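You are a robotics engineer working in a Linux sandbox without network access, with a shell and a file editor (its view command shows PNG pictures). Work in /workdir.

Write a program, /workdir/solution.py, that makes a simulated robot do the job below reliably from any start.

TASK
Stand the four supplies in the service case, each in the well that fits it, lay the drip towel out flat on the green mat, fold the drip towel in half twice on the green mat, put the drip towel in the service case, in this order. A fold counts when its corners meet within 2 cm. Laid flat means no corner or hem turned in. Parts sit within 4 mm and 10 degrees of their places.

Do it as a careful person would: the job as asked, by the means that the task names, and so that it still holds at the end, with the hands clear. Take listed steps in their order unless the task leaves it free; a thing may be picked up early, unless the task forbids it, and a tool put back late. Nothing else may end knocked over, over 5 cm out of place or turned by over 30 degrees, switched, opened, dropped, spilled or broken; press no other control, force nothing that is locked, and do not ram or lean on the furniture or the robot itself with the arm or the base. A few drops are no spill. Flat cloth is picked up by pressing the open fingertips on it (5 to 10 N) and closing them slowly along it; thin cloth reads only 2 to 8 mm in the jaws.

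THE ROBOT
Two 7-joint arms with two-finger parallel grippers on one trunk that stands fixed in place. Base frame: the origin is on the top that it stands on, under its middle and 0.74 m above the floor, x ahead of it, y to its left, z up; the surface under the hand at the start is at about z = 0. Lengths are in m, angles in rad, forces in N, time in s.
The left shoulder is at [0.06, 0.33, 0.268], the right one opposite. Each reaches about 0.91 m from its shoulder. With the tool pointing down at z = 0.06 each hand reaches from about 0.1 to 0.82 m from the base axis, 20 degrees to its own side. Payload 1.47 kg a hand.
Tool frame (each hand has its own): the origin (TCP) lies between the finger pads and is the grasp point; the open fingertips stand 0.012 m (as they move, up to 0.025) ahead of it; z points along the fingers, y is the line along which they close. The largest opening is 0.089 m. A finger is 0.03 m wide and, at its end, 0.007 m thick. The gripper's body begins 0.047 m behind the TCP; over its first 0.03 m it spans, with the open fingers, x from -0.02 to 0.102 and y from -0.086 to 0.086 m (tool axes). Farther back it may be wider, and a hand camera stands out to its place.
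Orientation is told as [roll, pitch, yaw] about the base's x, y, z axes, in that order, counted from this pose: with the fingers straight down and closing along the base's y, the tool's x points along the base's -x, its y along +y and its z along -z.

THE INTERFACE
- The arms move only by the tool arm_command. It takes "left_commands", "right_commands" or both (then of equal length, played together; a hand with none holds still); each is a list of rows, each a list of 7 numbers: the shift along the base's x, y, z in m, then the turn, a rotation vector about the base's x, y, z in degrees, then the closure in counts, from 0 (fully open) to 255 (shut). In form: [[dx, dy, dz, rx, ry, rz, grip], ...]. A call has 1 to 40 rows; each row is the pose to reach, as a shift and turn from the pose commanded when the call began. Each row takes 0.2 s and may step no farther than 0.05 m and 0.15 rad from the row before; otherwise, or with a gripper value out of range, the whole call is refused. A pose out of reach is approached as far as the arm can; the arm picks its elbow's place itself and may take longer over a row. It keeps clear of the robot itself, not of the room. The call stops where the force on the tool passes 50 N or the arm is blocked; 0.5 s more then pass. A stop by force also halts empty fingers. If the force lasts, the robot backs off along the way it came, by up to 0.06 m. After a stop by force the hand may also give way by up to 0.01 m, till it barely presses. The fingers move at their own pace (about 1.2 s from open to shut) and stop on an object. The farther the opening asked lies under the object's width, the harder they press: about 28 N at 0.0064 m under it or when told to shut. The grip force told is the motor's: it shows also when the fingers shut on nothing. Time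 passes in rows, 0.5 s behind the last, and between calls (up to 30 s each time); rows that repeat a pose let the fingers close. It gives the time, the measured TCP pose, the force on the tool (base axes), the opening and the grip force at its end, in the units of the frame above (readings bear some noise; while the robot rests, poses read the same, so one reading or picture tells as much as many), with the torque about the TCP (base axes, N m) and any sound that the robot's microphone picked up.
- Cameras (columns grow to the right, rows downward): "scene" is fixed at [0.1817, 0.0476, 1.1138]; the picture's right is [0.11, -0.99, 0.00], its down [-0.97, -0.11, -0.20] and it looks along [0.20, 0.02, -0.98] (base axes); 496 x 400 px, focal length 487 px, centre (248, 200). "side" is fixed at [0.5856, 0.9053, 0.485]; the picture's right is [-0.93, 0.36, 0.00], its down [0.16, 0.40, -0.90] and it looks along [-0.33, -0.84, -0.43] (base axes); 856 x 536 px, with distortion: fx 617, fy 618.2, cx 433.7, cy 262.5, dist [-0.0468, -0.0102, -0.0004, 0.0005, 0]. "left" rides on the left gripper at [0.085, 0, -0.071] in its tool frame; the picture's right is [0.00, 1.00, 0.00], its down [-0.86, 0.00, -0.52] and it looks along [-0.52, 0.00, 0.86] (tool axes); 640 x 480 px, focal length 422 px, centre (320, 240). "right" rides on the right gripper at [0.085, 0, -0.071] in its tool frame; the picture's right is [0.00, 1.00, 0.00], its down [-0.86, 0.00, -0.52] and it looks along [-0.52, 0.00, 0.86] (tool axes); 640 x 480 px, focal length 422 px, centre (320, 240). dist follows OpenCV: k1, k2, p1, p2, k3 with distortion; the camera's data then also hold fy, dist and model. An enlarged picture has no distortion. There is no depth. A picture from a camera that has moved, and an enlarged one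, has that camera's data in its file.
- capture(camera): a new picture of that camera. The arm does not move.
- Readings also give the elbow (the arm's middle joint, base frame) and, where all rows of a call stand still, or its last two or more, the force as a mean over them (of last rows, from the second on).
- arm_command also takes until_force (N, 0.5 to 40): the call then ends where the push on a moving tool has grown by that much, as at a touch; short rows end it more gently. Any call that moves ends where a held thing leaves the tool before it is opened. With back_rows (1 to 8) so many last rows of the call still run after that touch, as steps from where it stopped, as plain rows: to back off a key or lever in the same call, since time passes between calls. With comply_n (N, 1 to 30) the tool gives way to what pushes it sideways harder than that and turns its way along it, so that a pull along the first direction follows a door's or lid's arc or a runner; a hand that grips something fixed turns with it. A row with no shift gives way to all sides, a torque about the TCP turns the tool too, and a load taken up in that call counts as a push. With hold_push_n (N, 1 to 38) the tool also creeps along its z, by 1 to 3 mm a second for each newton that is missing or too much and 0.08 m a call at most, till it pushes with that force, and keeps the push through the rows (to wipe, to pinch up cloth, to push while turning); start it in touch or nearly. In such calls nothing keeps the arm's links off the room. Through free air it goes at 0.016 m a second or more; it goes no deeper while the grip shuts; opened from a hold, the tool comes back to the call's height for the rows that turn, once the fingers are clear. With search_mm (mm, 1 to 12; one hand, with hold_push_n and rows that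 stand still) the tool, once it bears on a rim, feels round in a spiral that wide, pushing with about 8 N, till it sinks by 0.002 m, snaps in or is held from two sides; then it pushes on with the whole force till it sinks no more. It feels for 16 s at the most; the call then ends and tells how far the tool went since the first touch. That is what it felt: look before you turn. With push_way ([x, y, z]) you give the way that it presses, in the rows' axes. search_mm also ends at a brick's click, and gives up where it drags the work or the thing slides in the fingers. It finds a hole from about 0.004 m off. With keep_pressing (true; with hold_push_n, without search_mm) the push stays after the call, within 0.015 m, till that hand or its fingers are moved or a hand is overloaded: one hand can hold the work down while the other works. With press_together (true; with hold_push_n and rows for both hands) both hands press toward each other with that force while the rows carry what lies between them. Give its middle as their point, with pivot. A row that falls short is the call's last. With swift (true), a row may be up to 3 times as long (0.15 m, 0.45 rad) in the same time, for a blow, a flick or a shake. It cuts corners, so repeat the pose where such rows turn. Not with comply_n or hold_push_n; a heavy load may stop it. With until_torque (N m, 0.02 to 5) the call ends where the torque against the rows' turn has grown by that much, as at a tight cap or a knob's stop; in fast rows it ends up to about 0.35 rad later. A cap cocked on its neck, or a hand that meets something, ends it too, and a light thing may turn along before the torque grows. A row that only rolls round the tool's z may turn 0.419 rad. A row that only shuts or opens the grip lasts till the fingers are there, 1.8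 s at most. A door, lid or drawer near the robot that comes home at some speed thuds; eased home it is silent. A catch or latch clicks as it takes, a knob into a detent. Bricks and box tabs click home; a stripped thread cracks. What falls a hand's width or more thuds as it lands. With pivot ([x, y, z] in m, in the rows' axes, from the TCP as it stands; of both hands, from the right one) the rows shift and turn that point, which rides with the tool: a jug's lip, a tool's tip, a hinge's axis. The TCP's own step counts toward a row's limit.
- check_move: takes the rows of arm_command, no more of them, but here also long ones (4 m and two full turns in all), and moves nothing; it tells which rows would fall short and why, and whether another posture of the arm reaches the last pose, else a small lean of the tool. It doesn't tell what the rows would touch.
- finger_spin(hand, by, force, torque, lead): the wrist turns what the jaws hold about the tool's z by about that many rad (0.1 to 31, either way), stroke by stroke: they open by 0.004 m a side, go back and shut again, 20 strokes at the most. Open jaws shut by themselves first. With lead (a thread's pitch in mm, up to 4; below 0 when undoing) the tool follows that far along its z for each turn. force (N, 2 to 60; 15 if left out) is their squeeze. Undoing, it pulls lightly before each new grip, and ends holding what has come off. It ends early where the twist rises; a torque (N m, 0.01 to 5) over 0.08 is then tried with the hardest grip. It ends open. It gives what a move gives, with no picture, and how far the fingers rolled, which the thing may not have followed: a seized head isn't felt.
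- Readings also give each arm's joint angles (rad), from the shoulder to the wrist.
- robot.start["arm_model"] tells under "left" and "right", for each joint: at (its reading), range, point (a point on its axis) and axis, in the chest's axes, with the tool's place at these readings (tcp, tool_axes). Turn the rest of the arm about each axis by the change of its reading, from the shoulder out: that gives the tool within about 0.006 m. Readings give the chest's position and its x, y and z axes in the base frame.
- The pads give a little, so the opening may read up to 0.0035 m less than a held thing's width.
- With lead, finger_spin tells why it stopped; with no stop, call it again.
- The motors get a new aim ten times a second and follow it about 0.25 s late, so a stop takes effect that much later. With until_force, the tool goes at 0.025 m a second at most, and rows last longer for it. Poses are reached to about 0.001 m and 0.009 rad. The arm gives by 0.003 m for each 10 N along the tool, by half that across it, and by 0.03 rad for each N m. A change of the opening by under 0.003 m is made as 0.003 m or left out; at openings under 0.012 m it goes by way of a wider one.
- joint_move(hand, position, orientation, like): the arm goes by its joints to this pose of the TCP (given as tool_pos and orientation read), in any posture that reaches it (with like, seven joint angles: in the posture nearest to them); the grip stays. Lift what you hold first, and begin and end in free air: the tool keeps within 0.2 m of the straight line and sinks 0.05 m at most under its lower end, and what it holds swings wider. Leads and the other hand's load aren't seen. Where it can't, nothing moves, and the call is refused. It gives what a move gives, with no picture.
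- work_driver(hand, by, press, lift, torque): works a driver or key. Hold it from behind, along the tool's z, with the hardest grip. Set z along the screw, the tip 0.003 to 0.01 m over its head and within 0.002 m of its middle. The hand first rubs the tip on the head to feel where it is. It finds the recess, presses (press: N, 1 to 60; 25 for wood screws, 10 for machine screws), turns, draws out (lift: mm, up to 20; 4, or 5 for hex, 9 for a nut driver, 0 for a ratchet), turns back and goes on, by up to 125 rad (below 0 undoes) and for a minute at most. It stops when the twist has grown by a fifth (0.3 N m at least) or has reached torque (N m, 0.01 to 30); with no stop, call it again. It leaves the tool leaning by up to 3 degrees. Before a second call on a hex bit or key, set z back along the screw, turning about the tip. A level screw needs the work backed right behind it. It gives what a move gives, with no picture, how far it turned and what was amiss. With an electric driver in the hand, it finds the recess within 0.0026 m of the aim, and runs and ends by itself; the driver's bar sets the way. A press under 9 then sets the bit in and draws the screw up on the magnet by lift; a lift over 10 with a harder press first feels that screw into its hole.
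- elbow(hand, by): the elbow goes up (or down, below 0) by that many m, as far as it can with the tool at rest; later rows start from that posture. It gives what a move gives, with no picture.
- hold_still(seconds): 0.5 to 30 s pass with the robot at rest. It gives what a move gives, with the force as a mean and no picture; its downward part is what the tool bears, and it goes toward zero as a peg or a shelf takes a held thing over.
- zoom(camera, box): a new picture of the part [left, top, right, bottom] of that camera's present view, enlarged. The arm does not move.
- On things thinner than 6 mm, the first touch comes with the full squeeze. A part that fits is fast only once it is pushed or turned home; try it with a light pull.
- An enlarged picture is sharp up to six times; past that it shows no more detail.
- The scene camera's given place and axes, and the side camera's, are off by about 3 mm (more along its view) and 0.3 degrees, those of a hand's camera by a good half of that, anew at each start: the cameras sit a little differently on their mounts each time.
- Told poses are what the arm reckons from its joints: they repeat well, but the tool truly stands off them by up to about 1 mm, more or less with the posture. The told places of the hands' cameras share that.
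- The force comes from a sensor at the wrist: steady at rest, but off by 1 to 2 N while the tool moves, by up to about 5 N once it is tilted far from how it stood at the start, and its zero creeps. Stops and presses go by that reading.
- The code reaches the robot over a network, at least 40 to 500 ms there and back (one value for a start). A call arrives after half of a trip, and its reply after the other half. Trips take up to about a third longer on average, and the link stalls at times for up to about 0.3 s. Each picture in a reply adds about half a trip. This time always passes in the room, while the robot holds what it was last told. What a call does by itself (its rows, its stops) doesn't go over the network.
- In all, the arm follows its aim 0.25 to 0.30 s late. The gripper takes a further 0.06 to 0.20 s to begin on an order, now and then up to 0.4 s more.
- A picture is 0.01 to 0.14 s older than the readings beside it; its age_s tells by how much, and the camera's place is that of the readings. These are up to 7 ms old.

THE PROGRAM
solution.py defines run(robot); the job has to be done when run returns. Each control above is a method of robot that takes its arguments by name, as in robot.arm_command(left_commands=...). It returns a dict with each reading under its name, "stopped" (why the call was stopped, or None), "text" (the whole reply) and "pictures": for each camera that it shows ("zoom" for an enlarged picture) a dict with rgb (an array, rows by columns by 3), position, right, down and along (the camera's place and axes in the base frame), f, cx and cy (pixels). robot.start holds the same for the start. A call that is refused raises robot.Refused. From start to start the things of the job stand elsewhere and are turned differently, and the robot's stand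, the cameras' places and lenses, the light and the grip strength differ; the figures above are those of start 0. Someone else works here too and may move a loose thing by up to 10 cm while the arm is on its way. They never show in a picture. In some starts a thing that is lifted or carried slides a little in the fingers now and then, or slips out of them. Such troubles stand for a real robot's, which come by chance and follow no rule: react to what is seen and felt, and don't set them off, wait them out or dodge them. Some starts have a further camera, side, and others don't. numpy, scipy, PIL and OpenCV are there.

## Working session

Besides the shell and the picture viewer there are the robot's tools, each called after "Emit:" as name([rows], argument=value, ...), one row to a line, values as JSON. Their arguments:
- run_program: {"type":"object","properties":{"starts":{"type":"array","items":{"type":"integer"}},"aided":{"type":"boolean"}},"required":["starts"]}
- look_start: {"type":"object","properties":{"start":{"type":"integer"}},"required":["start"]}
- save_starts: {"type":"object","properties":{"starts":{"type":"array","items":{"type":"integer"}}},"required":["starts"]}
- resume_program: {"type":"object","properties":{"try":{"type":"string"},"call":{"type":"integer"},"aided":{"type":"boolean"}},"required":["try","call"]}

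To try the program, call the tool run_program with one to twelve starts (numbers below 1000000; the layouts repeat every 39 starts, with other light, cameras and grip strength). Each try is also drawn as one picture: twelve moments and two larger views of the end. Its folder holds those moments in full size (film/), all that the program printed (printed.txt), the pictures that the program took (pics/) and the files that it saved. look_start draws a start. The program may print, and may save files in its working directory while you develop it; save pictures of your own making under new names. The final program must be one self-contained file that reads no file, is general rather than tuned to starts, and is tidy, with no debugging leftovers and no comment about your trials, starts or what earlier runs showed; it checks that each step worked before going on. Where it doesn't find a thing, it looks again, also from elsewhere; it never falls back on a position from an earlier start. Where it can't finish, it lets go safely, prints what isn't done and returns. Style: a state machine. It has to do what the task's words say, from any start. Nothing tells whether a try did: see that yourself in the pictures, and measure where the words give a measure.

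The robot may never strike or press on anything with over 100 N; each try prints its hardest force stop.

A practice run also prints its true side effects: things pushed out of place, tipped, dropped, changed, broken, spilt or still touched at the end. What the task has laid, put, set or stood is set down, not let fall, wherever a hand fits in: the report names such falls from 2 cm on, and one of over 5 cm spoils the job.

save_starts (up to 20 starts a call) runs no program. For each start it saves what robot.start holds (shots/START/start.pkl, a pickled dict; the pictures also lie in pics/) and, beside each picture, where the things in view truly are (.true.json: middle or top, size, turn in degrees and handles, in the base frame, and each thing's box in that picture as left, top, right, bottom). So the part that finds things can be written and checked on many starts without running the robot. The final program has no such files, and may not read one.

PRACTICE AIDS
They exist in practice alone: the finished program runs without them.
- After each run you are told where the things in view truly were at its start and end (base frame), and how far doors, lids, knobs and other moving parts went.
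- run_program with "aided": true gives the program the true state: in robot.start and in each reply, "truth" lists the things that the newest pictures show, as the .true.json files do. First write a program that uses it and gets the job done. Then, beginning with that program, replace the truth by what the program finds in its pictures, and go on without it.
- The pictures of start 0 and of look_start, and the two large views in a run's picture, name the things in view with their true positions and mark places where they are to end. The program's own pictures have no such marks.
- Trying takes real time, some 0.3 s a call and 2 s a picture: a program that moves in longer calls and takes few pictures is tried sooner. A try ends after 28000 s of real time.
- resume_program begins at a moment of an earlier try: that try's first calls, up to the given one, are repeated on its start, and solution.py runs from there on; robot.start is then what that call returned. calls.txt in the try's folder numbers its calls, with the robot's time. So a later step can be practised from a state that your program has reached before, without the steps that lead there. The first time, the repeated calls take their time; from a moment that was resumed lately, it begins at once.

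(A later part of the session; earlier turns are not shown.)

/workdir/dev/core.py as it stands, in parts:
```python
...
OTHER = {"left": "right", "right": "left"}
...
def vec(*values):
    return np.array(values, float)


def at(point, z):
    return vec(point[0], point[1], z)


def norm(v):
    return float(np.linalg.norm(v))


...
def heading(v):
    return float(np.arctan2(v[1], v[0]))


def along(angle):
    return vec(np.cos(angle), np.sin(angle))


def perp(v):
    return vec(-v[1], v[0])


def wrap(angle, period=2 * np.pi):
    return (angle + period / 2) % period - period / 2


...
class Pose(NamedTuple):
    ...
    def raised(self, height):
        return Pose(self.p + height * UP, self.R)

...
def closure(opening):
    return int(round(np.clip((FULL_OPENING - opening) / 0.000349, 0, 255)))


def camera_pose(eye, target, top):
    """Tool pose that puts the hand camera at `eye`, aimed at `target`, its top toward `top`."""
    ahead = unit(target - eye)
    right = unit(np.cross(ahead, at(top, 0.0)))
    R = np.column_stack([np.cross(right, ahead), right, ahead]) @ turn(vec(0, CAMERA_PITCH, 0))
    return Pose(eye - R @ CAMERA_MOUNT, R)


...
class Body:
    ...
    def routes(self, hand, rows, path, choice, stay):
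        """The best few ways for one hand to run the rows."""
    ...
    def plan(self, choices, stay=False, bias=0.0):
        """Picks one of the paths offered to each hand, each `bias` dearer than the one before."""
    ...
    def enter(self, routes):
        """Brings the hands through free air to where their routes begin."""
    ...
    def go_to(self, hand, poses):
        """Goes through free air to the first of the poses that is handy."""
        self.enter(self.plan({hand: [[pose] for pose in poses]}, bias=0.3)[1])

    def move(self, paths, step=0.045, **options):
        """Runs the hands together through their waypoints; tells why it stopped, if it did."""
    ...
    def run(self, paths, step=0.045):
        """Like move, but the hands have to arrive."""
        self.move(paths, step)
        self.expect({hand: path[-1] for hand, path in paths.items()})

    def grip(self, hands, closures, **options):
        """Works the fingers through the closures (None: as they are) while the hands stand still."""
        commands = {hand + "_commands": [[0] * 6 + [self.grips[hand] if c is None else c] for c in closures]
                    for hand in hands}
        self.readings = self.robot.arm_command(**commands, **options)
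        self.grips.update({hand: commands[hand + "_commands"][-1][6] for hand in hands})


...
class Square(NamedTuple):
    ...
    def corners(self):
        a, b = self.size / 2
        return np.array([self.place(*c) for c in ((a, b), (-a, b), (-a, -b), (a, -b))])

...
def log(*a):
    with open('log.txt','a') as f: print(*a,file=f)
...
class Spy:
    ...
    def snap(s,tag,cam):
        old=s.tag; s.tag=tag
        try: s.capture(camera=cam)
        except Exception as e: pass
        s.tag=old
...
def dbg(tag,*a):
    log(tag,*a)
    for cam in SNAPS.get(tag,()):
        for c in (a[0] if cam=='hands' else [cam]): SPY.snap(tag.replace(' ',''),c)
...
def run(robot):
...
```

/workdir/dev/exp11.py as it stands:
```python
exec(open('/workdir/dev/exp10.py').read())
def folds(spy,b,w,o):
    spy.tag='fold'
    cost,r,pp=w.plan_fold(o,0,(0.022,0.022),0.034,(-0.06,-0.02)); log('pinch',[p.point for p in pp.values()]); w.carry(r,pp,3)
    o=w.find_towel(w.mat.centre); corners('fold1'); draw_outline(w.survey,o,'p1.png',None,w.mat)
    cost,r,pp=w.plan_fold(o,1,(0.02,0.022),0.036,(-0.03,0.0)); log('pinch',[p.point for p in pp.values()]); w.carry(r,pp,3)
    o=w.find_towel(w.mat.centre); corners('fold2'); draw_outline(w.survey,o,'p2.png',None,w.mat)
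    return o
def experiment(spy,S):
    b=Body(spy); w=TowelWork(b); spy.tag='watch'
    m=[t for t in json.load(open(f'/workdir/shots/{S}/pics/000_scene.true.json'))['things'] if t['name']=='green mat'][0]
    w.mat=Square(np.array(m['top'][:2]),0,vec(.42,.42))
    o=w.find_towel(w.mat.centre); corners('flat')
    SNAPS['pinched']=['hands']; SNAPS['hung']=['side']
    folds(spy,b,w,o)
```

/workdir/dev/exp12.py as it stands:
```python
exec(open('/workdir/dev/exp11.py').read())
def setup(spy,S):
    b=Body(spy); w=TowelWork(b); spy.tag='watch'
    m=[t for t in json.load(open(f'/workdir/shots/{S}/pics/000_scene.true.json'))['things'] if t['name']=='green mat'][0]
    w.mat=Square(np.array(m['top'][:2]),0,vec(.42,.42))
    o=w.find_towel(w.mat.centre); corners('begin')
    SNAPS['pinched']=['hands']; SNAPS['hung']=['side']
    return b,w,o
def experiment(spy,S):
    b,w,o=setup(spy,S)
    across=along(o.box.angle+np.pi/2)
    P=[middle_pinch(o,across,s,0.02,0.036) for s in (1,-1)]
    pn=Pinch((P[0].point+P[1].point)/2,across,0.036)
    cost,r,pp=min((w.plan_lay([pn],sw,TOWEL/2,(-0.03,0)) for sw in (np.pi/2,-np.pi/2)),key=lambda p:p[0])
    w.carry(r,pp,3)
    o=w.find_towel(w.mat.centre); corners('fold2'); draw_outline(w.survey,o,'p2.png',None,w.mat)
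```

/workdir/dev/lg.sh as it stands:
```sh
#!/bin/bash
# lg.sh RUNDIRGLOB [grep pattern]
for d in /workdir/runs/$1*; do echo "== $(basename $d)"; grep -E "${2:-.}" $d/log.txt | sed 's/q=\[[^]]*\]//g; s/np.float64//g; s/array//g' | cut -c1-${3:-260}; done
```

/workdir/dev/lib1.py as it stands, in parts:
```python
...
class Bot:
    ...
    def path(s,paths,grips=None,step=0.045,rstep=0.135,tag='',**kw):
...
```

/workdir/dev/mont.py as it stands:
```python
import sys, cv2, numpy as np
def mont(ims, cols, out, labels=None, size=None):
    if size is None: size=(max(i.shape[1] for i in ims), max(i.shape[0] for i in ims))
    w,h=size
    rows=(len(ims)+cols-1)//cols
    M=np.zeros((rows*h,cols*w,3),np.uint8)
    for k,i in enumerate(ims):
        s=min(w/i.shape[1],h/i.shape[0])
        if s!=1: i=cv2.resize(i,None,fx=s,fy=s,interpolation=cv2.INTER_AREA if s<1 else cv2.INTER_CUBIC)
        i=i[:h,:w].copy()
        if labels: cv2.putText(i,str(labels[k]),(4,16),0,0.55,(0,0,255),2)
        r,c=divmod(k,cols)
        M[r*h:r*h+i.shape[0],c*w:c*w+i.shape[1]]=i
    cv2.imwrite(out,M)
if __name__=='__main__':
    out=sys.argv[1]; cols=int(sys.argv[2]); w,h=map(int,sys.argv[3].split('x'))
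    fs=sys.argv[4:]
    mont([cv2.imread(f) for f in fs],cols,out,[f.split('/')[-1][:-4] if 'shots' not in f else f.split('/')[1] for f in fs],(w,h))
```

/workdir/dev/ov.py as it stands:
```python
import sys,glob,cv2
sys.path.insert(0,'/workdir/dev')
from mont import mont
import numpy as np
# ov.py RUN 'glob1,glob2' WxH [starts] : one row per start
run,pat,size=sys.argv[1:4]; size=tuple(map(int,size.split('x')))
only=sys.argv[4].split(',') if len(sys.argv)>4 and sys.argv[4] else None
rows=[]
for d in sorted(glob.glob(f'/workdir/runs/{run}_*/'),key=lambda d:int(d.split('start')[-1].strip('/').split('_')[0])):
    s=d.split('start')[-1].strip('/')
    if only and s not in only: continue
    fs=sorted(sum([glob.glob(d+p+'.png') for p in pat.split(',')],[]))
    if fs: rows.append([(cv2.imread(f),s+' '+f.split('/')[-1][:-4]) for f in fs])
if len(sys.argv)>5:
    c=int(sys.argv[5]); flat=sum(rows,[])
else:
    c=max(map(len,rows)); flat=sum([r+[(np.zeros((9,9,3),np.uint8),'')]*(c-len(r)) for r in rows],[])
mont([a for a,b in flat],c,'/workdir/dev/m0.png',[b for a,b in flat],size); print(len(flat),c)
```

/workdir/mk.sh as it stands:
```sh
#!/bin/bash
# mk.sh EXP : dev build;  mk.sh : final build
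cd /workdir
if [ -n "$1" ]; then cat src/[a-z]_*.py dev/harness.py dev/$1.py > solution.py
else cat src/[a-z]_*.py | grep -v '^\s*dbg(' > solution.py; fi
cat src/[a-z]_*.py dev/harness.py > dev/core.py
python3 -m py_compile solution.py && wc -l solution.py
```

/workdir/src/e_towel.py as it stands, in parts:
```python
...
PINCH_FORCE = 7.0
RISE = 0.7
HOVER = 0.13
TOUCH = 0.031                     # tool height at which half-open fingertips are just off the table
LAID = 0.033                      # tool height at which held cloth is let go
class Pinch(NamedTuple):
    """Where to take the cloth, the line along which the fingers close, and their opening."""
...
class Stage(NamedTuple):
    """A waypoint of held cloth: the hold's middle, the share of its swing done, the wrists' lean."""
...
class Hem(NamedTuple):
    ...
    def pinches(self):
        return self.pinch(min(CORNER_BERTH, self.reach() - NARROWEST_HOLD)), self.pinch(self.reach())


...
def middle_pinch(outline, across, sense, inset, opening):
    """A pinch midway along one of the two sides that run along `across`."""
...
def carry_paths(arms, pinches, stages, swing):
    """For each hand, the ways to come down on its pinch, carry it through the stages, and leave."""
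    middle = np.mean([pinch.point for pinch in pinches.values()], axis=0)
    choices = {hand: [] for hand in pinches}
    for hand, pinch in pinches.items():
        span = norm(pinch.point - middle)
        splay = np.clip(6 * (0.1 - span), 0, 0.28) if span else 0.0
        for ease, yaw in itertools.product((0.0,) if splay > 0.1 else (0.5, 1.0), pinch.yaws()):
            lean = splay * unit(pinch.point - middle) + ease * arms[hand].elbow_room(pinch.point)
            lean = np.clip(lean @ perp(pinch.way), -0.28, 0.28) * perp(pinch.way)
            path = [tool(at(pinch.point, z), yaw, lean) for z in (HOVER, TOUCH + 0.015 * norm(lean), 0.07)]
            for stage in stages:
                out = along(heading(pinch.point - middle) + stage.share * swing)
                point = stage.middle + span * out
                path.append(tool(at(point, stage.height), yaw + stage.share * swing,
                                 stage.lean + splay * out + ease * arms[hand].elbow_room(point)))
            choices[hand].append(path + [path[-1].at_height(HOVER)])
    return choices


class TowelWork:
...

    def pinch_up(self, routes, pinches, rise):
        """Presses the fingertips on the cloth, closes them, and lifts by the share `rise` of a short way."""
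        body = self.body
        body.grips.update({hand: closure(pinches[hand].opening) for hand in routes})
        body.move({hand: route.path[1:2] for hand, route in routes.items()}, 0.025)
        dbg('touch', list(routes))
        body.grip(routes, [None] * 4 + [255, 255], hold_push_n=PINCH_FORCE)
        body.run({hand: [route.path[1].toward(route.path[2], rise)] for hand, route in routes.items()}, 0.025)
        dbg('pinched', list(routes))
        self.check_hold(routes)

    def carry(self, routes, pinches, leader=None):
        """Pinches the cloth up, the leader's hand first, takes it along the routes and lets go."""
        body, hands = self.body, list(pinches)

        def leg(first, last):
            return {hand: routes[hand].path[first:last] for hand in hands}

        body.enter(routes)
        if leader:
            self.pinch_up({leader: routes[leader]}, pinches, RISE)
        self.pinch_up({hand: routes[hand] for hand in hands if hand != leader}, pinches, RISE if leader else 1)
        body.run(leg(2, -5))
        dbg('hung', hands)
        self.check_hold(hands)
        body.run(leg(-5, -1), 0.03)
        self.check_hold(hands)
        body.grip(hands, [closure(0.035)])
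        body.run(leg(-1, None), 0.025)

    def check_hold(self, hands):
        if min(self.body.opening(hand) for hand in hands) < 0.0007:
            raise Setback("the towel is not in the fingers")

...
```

Emit:
resume_program(try="018_start16", call=67, aided=true)

```text
start 16: the program ran to its end; ended at 190 s after 27 calls; force stops 0; side effects: none; picture: runs/020_start16/film.png
truly, at the start (base frame, m): service case middle [0.355, 0.24, 0.015], turned 90.0 degrees; inhibitor bottle middle [0.527, 0.298, 0.04], turned 90.0 degrees; dye dropper middle [0.527, 0.35, 0.036], turned 90.0 degrees; test strip tub middle [0.528, 0.185, 0.032], turned 90.0 degrees; power bridge middle [0.528, 0.242, 0.024], turned 140.0 degrees; drip towel middle [0.427, -0.384, 0.018], its own corners [[0.483, -0.433, 0.003], [0.479, -0.313, 0.001], [0.444, -0.293, 0.001], [0.278, -0.435, 0.001]], 27% lying open; green mat top [0.37, -0.085, 0.0], turned -90.0 degrees; service case top [0.331, 0.24, 0.004], turned 90.0 degrees; brown supply tray middle [0.528, 0.27, 0.005], turned 90.0 degrees; fan nut middle [0.446, 0.42, 0.012], turned -90.0 degrees; fan nut middle [0.488, 0.42, 0.012], turned -90.0 degrees; fan nut middle [0.404, 0.42, 0.012], turned -90.0 degrees; fan nut middle [0.362, 0.42, 0.012], turned -90.0 degrees; fan hub middle [0.298, 0.42, 0.014], turned 90.0 degrees; radiator fan middle [0.345, 0.535, 0.013], turned 94.0 degrees; finger guard middle [0.51, 0.545, 0.008], turned 95.0 degrees
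truly, at the end (base frame, m): service case middle [0.355, 0.24, 0.015], turned 90.0 degrees; inhibitor bottle middle [0.527, 0.298, 0.04], turned 90.0 degrees; dye dropper middle [0.527, 0.35, 0.036], turned 90.0 degrees; test strip tub middle [0.528, 0.185, 0.032], turned 90.0 degrees; power bridge middle [0.528, 0.242, 0.024], turned 140.0 degrees; drip towel middle [0.393, -0.08, 0.005], its own corners [[0.457, 0.007, 0.003], [0.462, -0.005, 0.003], [0.463, 0.0, 0.001], [0.435, 0.01, 0.001]], 26% lying open; green mat top [0.37, -0.085, 0.0], turned -90.0 degrees; service case top [0.331, 0.24, 0.004], turned 90.0 degrees; brown supply tray middle [0.528, 0.27, 0.005], turned 90.0 degrees
```

```bash
cd /workdir; dev/lg.sh 020 'fold2|hold_push|plans|arm_c[12] ' 200; python3 dev/ov.py 020 'x00[3-9]*' 480x360 '' 4
```

```text
== 020_start16
plans [1000.0, 1000.0]
plans [1000.0, (4.3)]
  #10 [161.0/62] arm_c6 {'hold_push_n': 7.0} | r [ 0.31  -0.105  0.03 ] [ 0.   -0.25 -0.03] F=[-0.8 -0.2  8.4] w=0.0036 g=27.5   
  #11 [162.0/71] arm_c2  | r [ 0.307 -0.107  0.057] [-0.   -0.25 -0.03] F=[-0.1 -0.7 -0.4] w=0.0036 g=27.8   
  #15 [166.7/138] arm_c6 {'hold_push_n': 7.0} | l [ 0.422 -0.11   0.031] [ 0.   -0.24  3.12] F=[0.2 0.7 7.8] w=0.0068 g=24.4   
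  #16 [167.7/152] arm_c2  | l [ 0.422 -0.107  0.054] [ 0.   -0.26  3.12] F=[0.2 0.5 0. ] w=0.0041 g=16.4   
  #21 [178.6/278] arm_c1  | l [ 0.341 -0.028  0.038] [ 0.   -0.25 -1.57] F=[-0.3  0.4  0. ] w=0.0348 g=0.1  | r [ 0.34  -0.144  0.034] [ 0.   -0.26  1.57] F=[-0.2  0.   0.3] w=0.0348 g=0.1   
  #25 [189.8/297] arm_c1  | l [0.393 0.1   0.389] [0.09 0.83 1.64] F=[-0.5  0.7 -0.1] w=0.0884 g=0.1  | r [ 0.394 -0.27   0.389] [-0.09  0.83 -1.64] F=[-0.2 -0.6  0. ] w=0.0884 g=0.1   
fold2 0.26 top 0.033 z [3, 3, 1, 1] d [13, 5, 30, 22, 9, 31] [[457, 7], [462, -5], [463, 0], [435, 10]]
7 4
```

View /workdir/dev/m0.png

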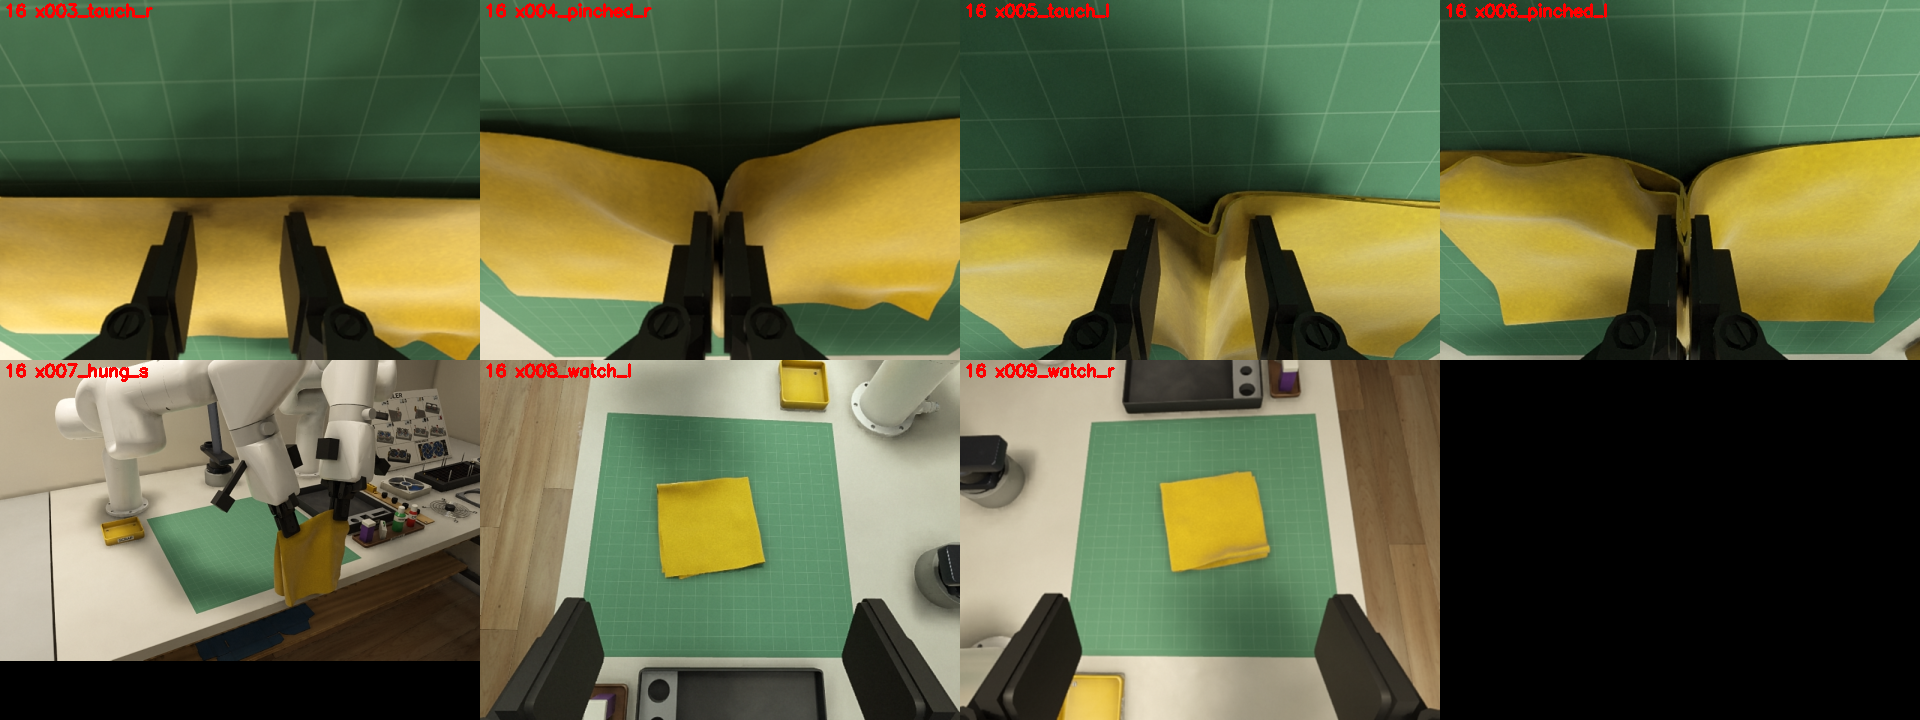

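```bash
cd /workdir
python3 - <<'E'
p='/workdir/src/e_towel.py'; s=open(p).read()
i=s.index('    def pinch_up(self'); j=s.index('        body.run(leg(2, -5))')
s=s[:i]+'''    def pinch_up(self, routes, pinches):
        """Presses the fingertips on the cloth, closes them, and lifts it a little."""
        body = self.body
        body.grips.update({hand: closure(pinches[hand].opening) for hand in routes})
        body.move({hand: route.path[1:2] for hand, route in routes.items()}, 0.025)
        body.grip(routes, [None] * 4 + [255, 255], hold_push_n=PINCH_FORCE)
        body.run({hand: route.path[2:3] for hand, route in routes.items()}, 0.025)
        dbg('pinched', list(routes))
        self.check_hold(routes)

    def take_ridge(self, hand, route):
        """Closes the fingers on the ridge that the other hand has raised."""
        self.body.grips[hand] = closure(0.05)
        self.body.run({hand: route.path[1:2]}, 0.025)
        dbg('touch', [hand])
        self.body.grip([hand], [255])
        dbg('pinched', [hand])

    def carry(self, routes, pinches, leader=None):
        """Pinches the cloth up, the leader's hand first, takes it along the routes and lets go."""
        body, hands = self.body, list(pinches)

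        def leg(first, last):
            return {hand: routes[hand].path[first:last] for hand in hands}

        body.enter(routes)
        self.pinch_up({leader: routes[leader]} if leader else routes, pinches)
        if leader:
            self.take_ridge(OTHER[leader], routes[OTHER[leader]])
'''+s[j:]
s=s.replace("RISE = 0.7\n","").replace("TOUCH + 0.015 * norm(lean), 0.07)","TOUCH + 0.015 * norm(lean), 0.075)")
open(p,'w').write(s)
E
./mk.sh exp13
```

```text
980 solution.py
```

Emit:
resume_program(try="018_start16", call=67, aided=true)

```text
start 16: the program ran to its end; ended at 186 s after 25 calls; force stops 0; side effects: none; picture: runs/021_start16/film.png
truly, at the start (base frame, m): service case middle [0.355, 0.24, 0.015], turned 90.0 degrees; inhibitor bottle middle [0.527, 0.298, 0.04], turned 90.0 degrees; dye dropper middle [0.527, 0.35, 0.036], turned 90.0 degrees; test strip tub middle [0.528, 0.185, 0.032], turned 90.0 degrees; power bridge middle [0.528, 0.242, 0.024], turned 140.0 degrees; drip towel middle [0.427, -0.384, 0.018], its own corners [[0.483, -0.433, 0.003], [0.479, -0.313, 0.001], [0.444, -0.293, 0.001], [0.278, -0.435, 0.001]], 27% lying open; green mat top [0.37, -0.085, 0.0], turned -90.0 degrees; service case top [0.331, 0.24, 0.004], turned 90.0 degrees; brown supply tray middle [0.528, 0.27, 0.005], turned 90.0 degrees; fan nut middle [0.446, 0.42, 0.012], turned -90.0 degrees; fan nut middle [0.488, 0.42, 0.012], turned -90.0 degrees; fan nut middle [0.404, 0.42, 0.012], turned -90.0 degrees; fan nut middle [0.362, 0.42, 0.012], turned -90.0 degrees; fan hub middle [0.298, 0.42, 0.014], turned 90.0 degrees; radiator fan middle [0.345, 0.535, 0.013], turned 94.0 degrees; finger guard middle [0.51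, 0.545, 0.008], turned 95.0 degrees
truly, at the end (base frame, m): service case middle [0.355, 0.24, 0.015], turned 90.0 degrees; inhibitor bottle middle [0.527, 0.298, 0.04], turned 90.0 degrees; dye dropper middle [0.527, 0.35, 0.036], turned 90.0 degrees; test strip tub middle [0.528, 0.185, 0.032], turned 90.0 degrees; power bridge middle [0.528, 0.242, 0.024], turned 140.0 degrees; drip towel middle [0.403, -0.082, 0.005], its own corners [[0.474, -0.001, 0.003], [0.474, -0.006, 0.002], [0.471, 0.0, 0.001], [0.461, -0.017, 0.001]], 25% lying open; green mat top [0.37, -0.085, 0.0], turned -90.0 degrees; service case top [0.331, 0.24, 0.004], turned 90.0 degrees; brown supply tray middle [0.528, 0.27, 0.005], turned 90.0 degrees
```

```bash
cd /workdir; dev/lg.sh 021 'fold2|hold_push|plans|arm_c[12] ' 200; python3 dev/ov.py 021 'x00[3-9]*' 480x360 '' 3
```

```text
== 021_start16
plans [1000.0, 1000.0]
plans [1000.0, (4.3)]
  #9 [159.4/48] arm_c6 {'hold_push_n': 7.0} | r [ 0.309 -0.104  0.03 ] [ 0.   -0.26 -0.04] F=[0.7 1.  5.9] w=0.0041 g=28.2   
  #10 [160.4/57] arm_c2  | r [ 0.307 -0.108  0.072] [-0.   -0.25 -0.02] F=[ 0.2 -0.8 -0.5] w=0.0041 g=28.0   
  #14 [164.6/92] arm_c1  | l [ 0.424 -0.109  0.035] [ 0.   -0.25  3.11] F=[0.2 0.2 0. ] w=0.0048 g=28.1   
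  #19 [174.6/206] arm_c1  | l [ 0.34  -0.027  0.032] [-0.   -0.25 -1.57] F=[-0.3  0.5  0.3] w=0.0355 g=0.0  | r [ 0.34  -0.143  0.033] [-0.   -0.25  1.57] F=[-0.2 -0.2 -0.1] w=0.0352 g=0.1   
  #23 [185.9/228] arm_c1  | l [0.394 0.099 0.389] [0.09 0.83 1.64] F=[-0.4  0.2 -0.2] w=0.0887 g=0.1  | r [ 0.394 -0.27   0.389] [-0.09  0.83 -1.64] F=[-0.3 -0.2 -0.2] w=0.0884 g=0.1   
fold2 0.25 top 0.018 z [3, 2, 1, 1] d [5, 7, 20, 21, 3, 17] [[474, -1], [474, -6], [471, 0], [461, -17]]
6 3
```

View /workdir/dev/m0.png

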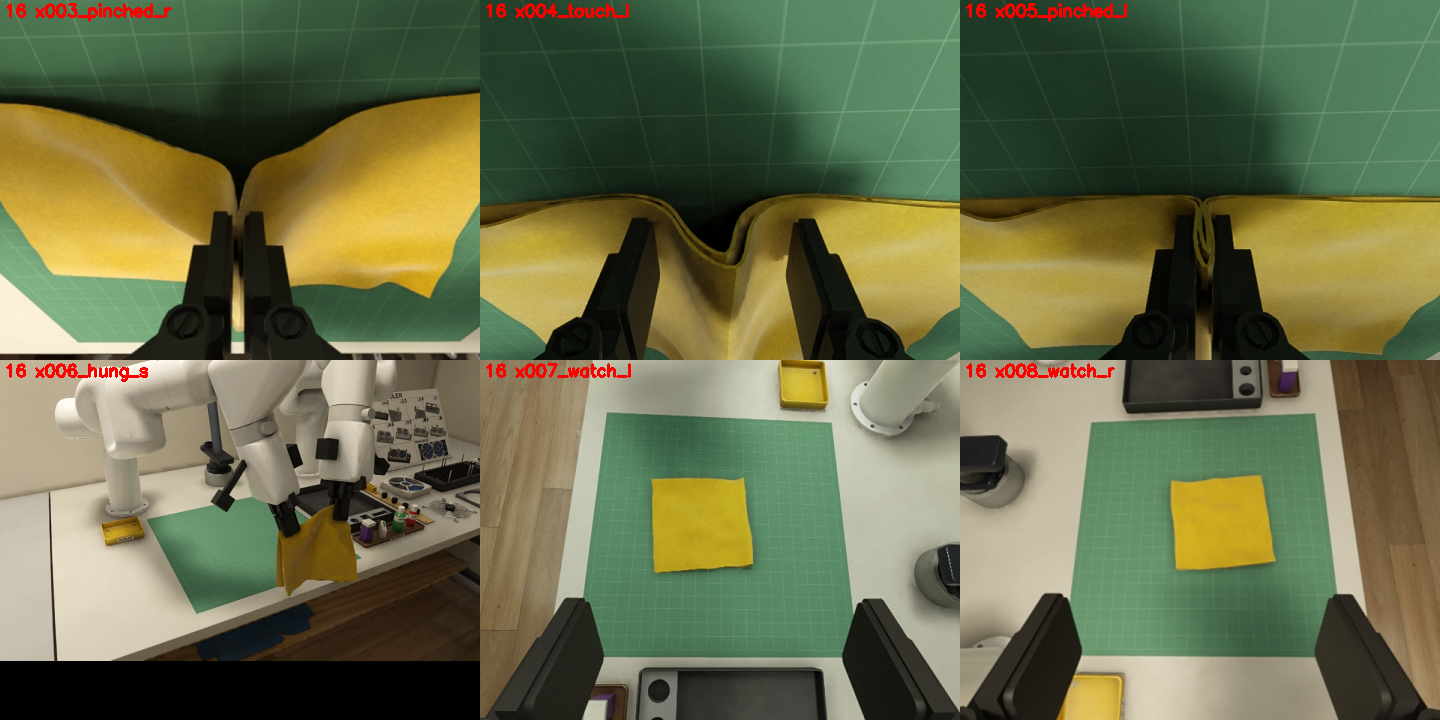

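```bash
cd /workdir
cat > dev/exp14.py <<'E'
exec(open('/workdir/dev/exp12.py').read())
def experiment(spy,S):
    b,w,o=setup(spy,S); SNAPS['hung']=['side','right']
    ahead=along(o.box.angle)
    pn=middle_pinch(o,perp(ahead),1,0.015,0.048); pn=Pinch(pn.point,ahead,0.048); log(pn)
    c=vec(0.331,0.24); way=vec(0,1); swing=wrap(heading(-way)-heading(ahead))
    stages=[Stage(pn.point,0.21,0),Stage(c-0.135*way,0.21),Stage(c-0.135*way,0.17),Stage(c+0.01*way,0.08),Stage(c+0.065*way,0.055),Stage(c+0.065*way,LAID+0.005)]
    cost,r=b.plan(carry_paths(b.arms,{'left':pn},stages,swing)); log(cost)
    w.carry(r,{'left':pn})
    b.go_to('left',[camera_pose(vec(0.36,0.24,0.3),at(c,0),vec(*t)) for t in ((0,-1),(-1,0),(0,1))]); b.grip(['left'],[0]); spy.snap('end','left'); spy.snap('end','side'); corners('stowed')
E
./mk.sh exp14; tail -3 runs/021_start16/calls.txt
```

```text
984 solution.py
90 185.9 s arm_command
91 186.0 s capture
92 186.1 s capture
```

Emit:
resume_program(try="021_start16", call=90, aided=true)

```text
start 16: the program ran to its end; ended at 212 s after 19 calls; force stops 0; side effects: none; picture: runs/022_start16/film.png
truly, at the start (base frame, m): service case middle [0.355, 0.24, 0.015], turned 90.0 degrees; inhibitor bottle middle [0.527, 0.298, 0.04], turned 90.0 degrees; dye dropper middle [0.527, 0.35, 0.036], turned 90.0 degrees; test strip tub middle [0.528, 0.185, 0.032], turned 90.0 degrees; power bridge middle [0.528, 0.242, 0.024], turned 140.0 degrees; drip towel middle [0.427, -0.384, 0.018], its own corners [[0.483, -0.433, 0.003], [0.479, -0.313, 0.001], [0.444, -0.293, 0.001], [0.278, -0.435, 0.001]], 27% lying open; green mat top [0.37, -0.085, 0.0], turned -90.0 degrees; service case top [0.331, 0.24, 0.004],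 turned 90.0 degrees; brown supply tray middle [0.528, 0.27, 0.005], turned 90.0 degrees; fan nut middle [0.446, 0.42, 0.012], turned -90.0 degrees; fan nut middle [0.488, 0.42, 0.012], turned -90.0 degrees; fan nut middle [0.404, 0.42, 0.012], turned -90.0 degrees; fan nut middle [0.362, 0.42, 0.012], turned -90.0 degrees; fan hub middle [0.298, 0.42, 0.014], turned 90.0 degrees; radiator fan middle [0.345, 0.535, 0.013], turned 94.0 degrees; finger guard middle [0.51, 0.545, 0.008], turned 95.0 degrees
truly, at the end (base frame, m): service case middle [0.355, 0.24, 0.015], turned 90.0 degrees; inhibitor bottle middle [0.527, 0.298, 0.04], turned 90.0 degrees; dye dropper middle [0.527, 0.35, 0.036], turned 90.0 degrees; test strip tub middle [0.528, 0.185, 0.032], turned 90.0 degrees; power bridge middle [0.528, 0.242, 0.024], turned 140.0 degrees; drip towel middle [0.329, 0.25, 0.009], its own corners [[0.402, 0.197, 0.011], [0.39, 0.166, 0.01], [0.407, 0.172, 0.006], [0.402, 0.175, 0.005]], 26% lying open; green mat top [0.37, -0.085, 0.0], turned -90.0 degrees; service case top [0.331, 0.24, 0.004], turned 90.0 degrees; brown supply tray middle [0.528, 0.27, 0.005], turned 90.0 degrees; fan nut middle [0.404, 0.42, 0.012], turned -90.0 degrees; fan nut middle [0.362, 0.42, 0.012], turned -90.0 degrees; fan nut middle [0.446, 0.42, 0.012], turned -90.0 degrees; fan hub middle [0.298, 0.42, 0.014], turned 90.0 degrees; fan nut middle [0.488, 0.42, 0.012], turned -90.0 degrees; radiator fan middle [0.345, 0.535, 0.013], turned 94.0 degrees; finger guard middle [0.51, 0.545, 0.008], turned 95.0 degrees
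```

```bash
cd /workdir; dev/lg.sh 022 'stowed|hold_push|plans|arm_c[12] |Error|Setback' 200; python3 dev/ov.py 022 'x00[3-9]*' 560x400 '' 3
```

```text
== 022_start16
  #7 [195.9/40] arm_c6 {'hold_push_n': 7.0} | l [ 0.341 -0.091  0.028] [-0.    0.    1.65] F=[-2.   0.4  7.2] w=0.0048 g=27.8   
  #8 [197.0/50] arm_c2  | l [ 0.34  -0.087  0.071] [ 0.   -0.    1.65] F=[-0.1  0.4 -0.2] w=0.0044 g=27.7   
  #14 [206.0/114] arm_c1  | l [0.331 0.305 0.039] [0.03 0.26 0.  ] F=[-0.2  0.6 -0.1] w=0.0348 g=0.0   
  #17 [211.2/123] arm_c1  | l [0.386 0.24  0.192] [ 0.    0.64 -0.  ] F=[ 0.4  0.4 -0.2] w=0.0884 g=0.0   
stowed 0.26 top 0.034 z [11, 10, 6, 5] d [33, 18, 6, 22, 25, 15] [[402, 197], [390, 166], [407, 172], [402, 175]]
5 3
```

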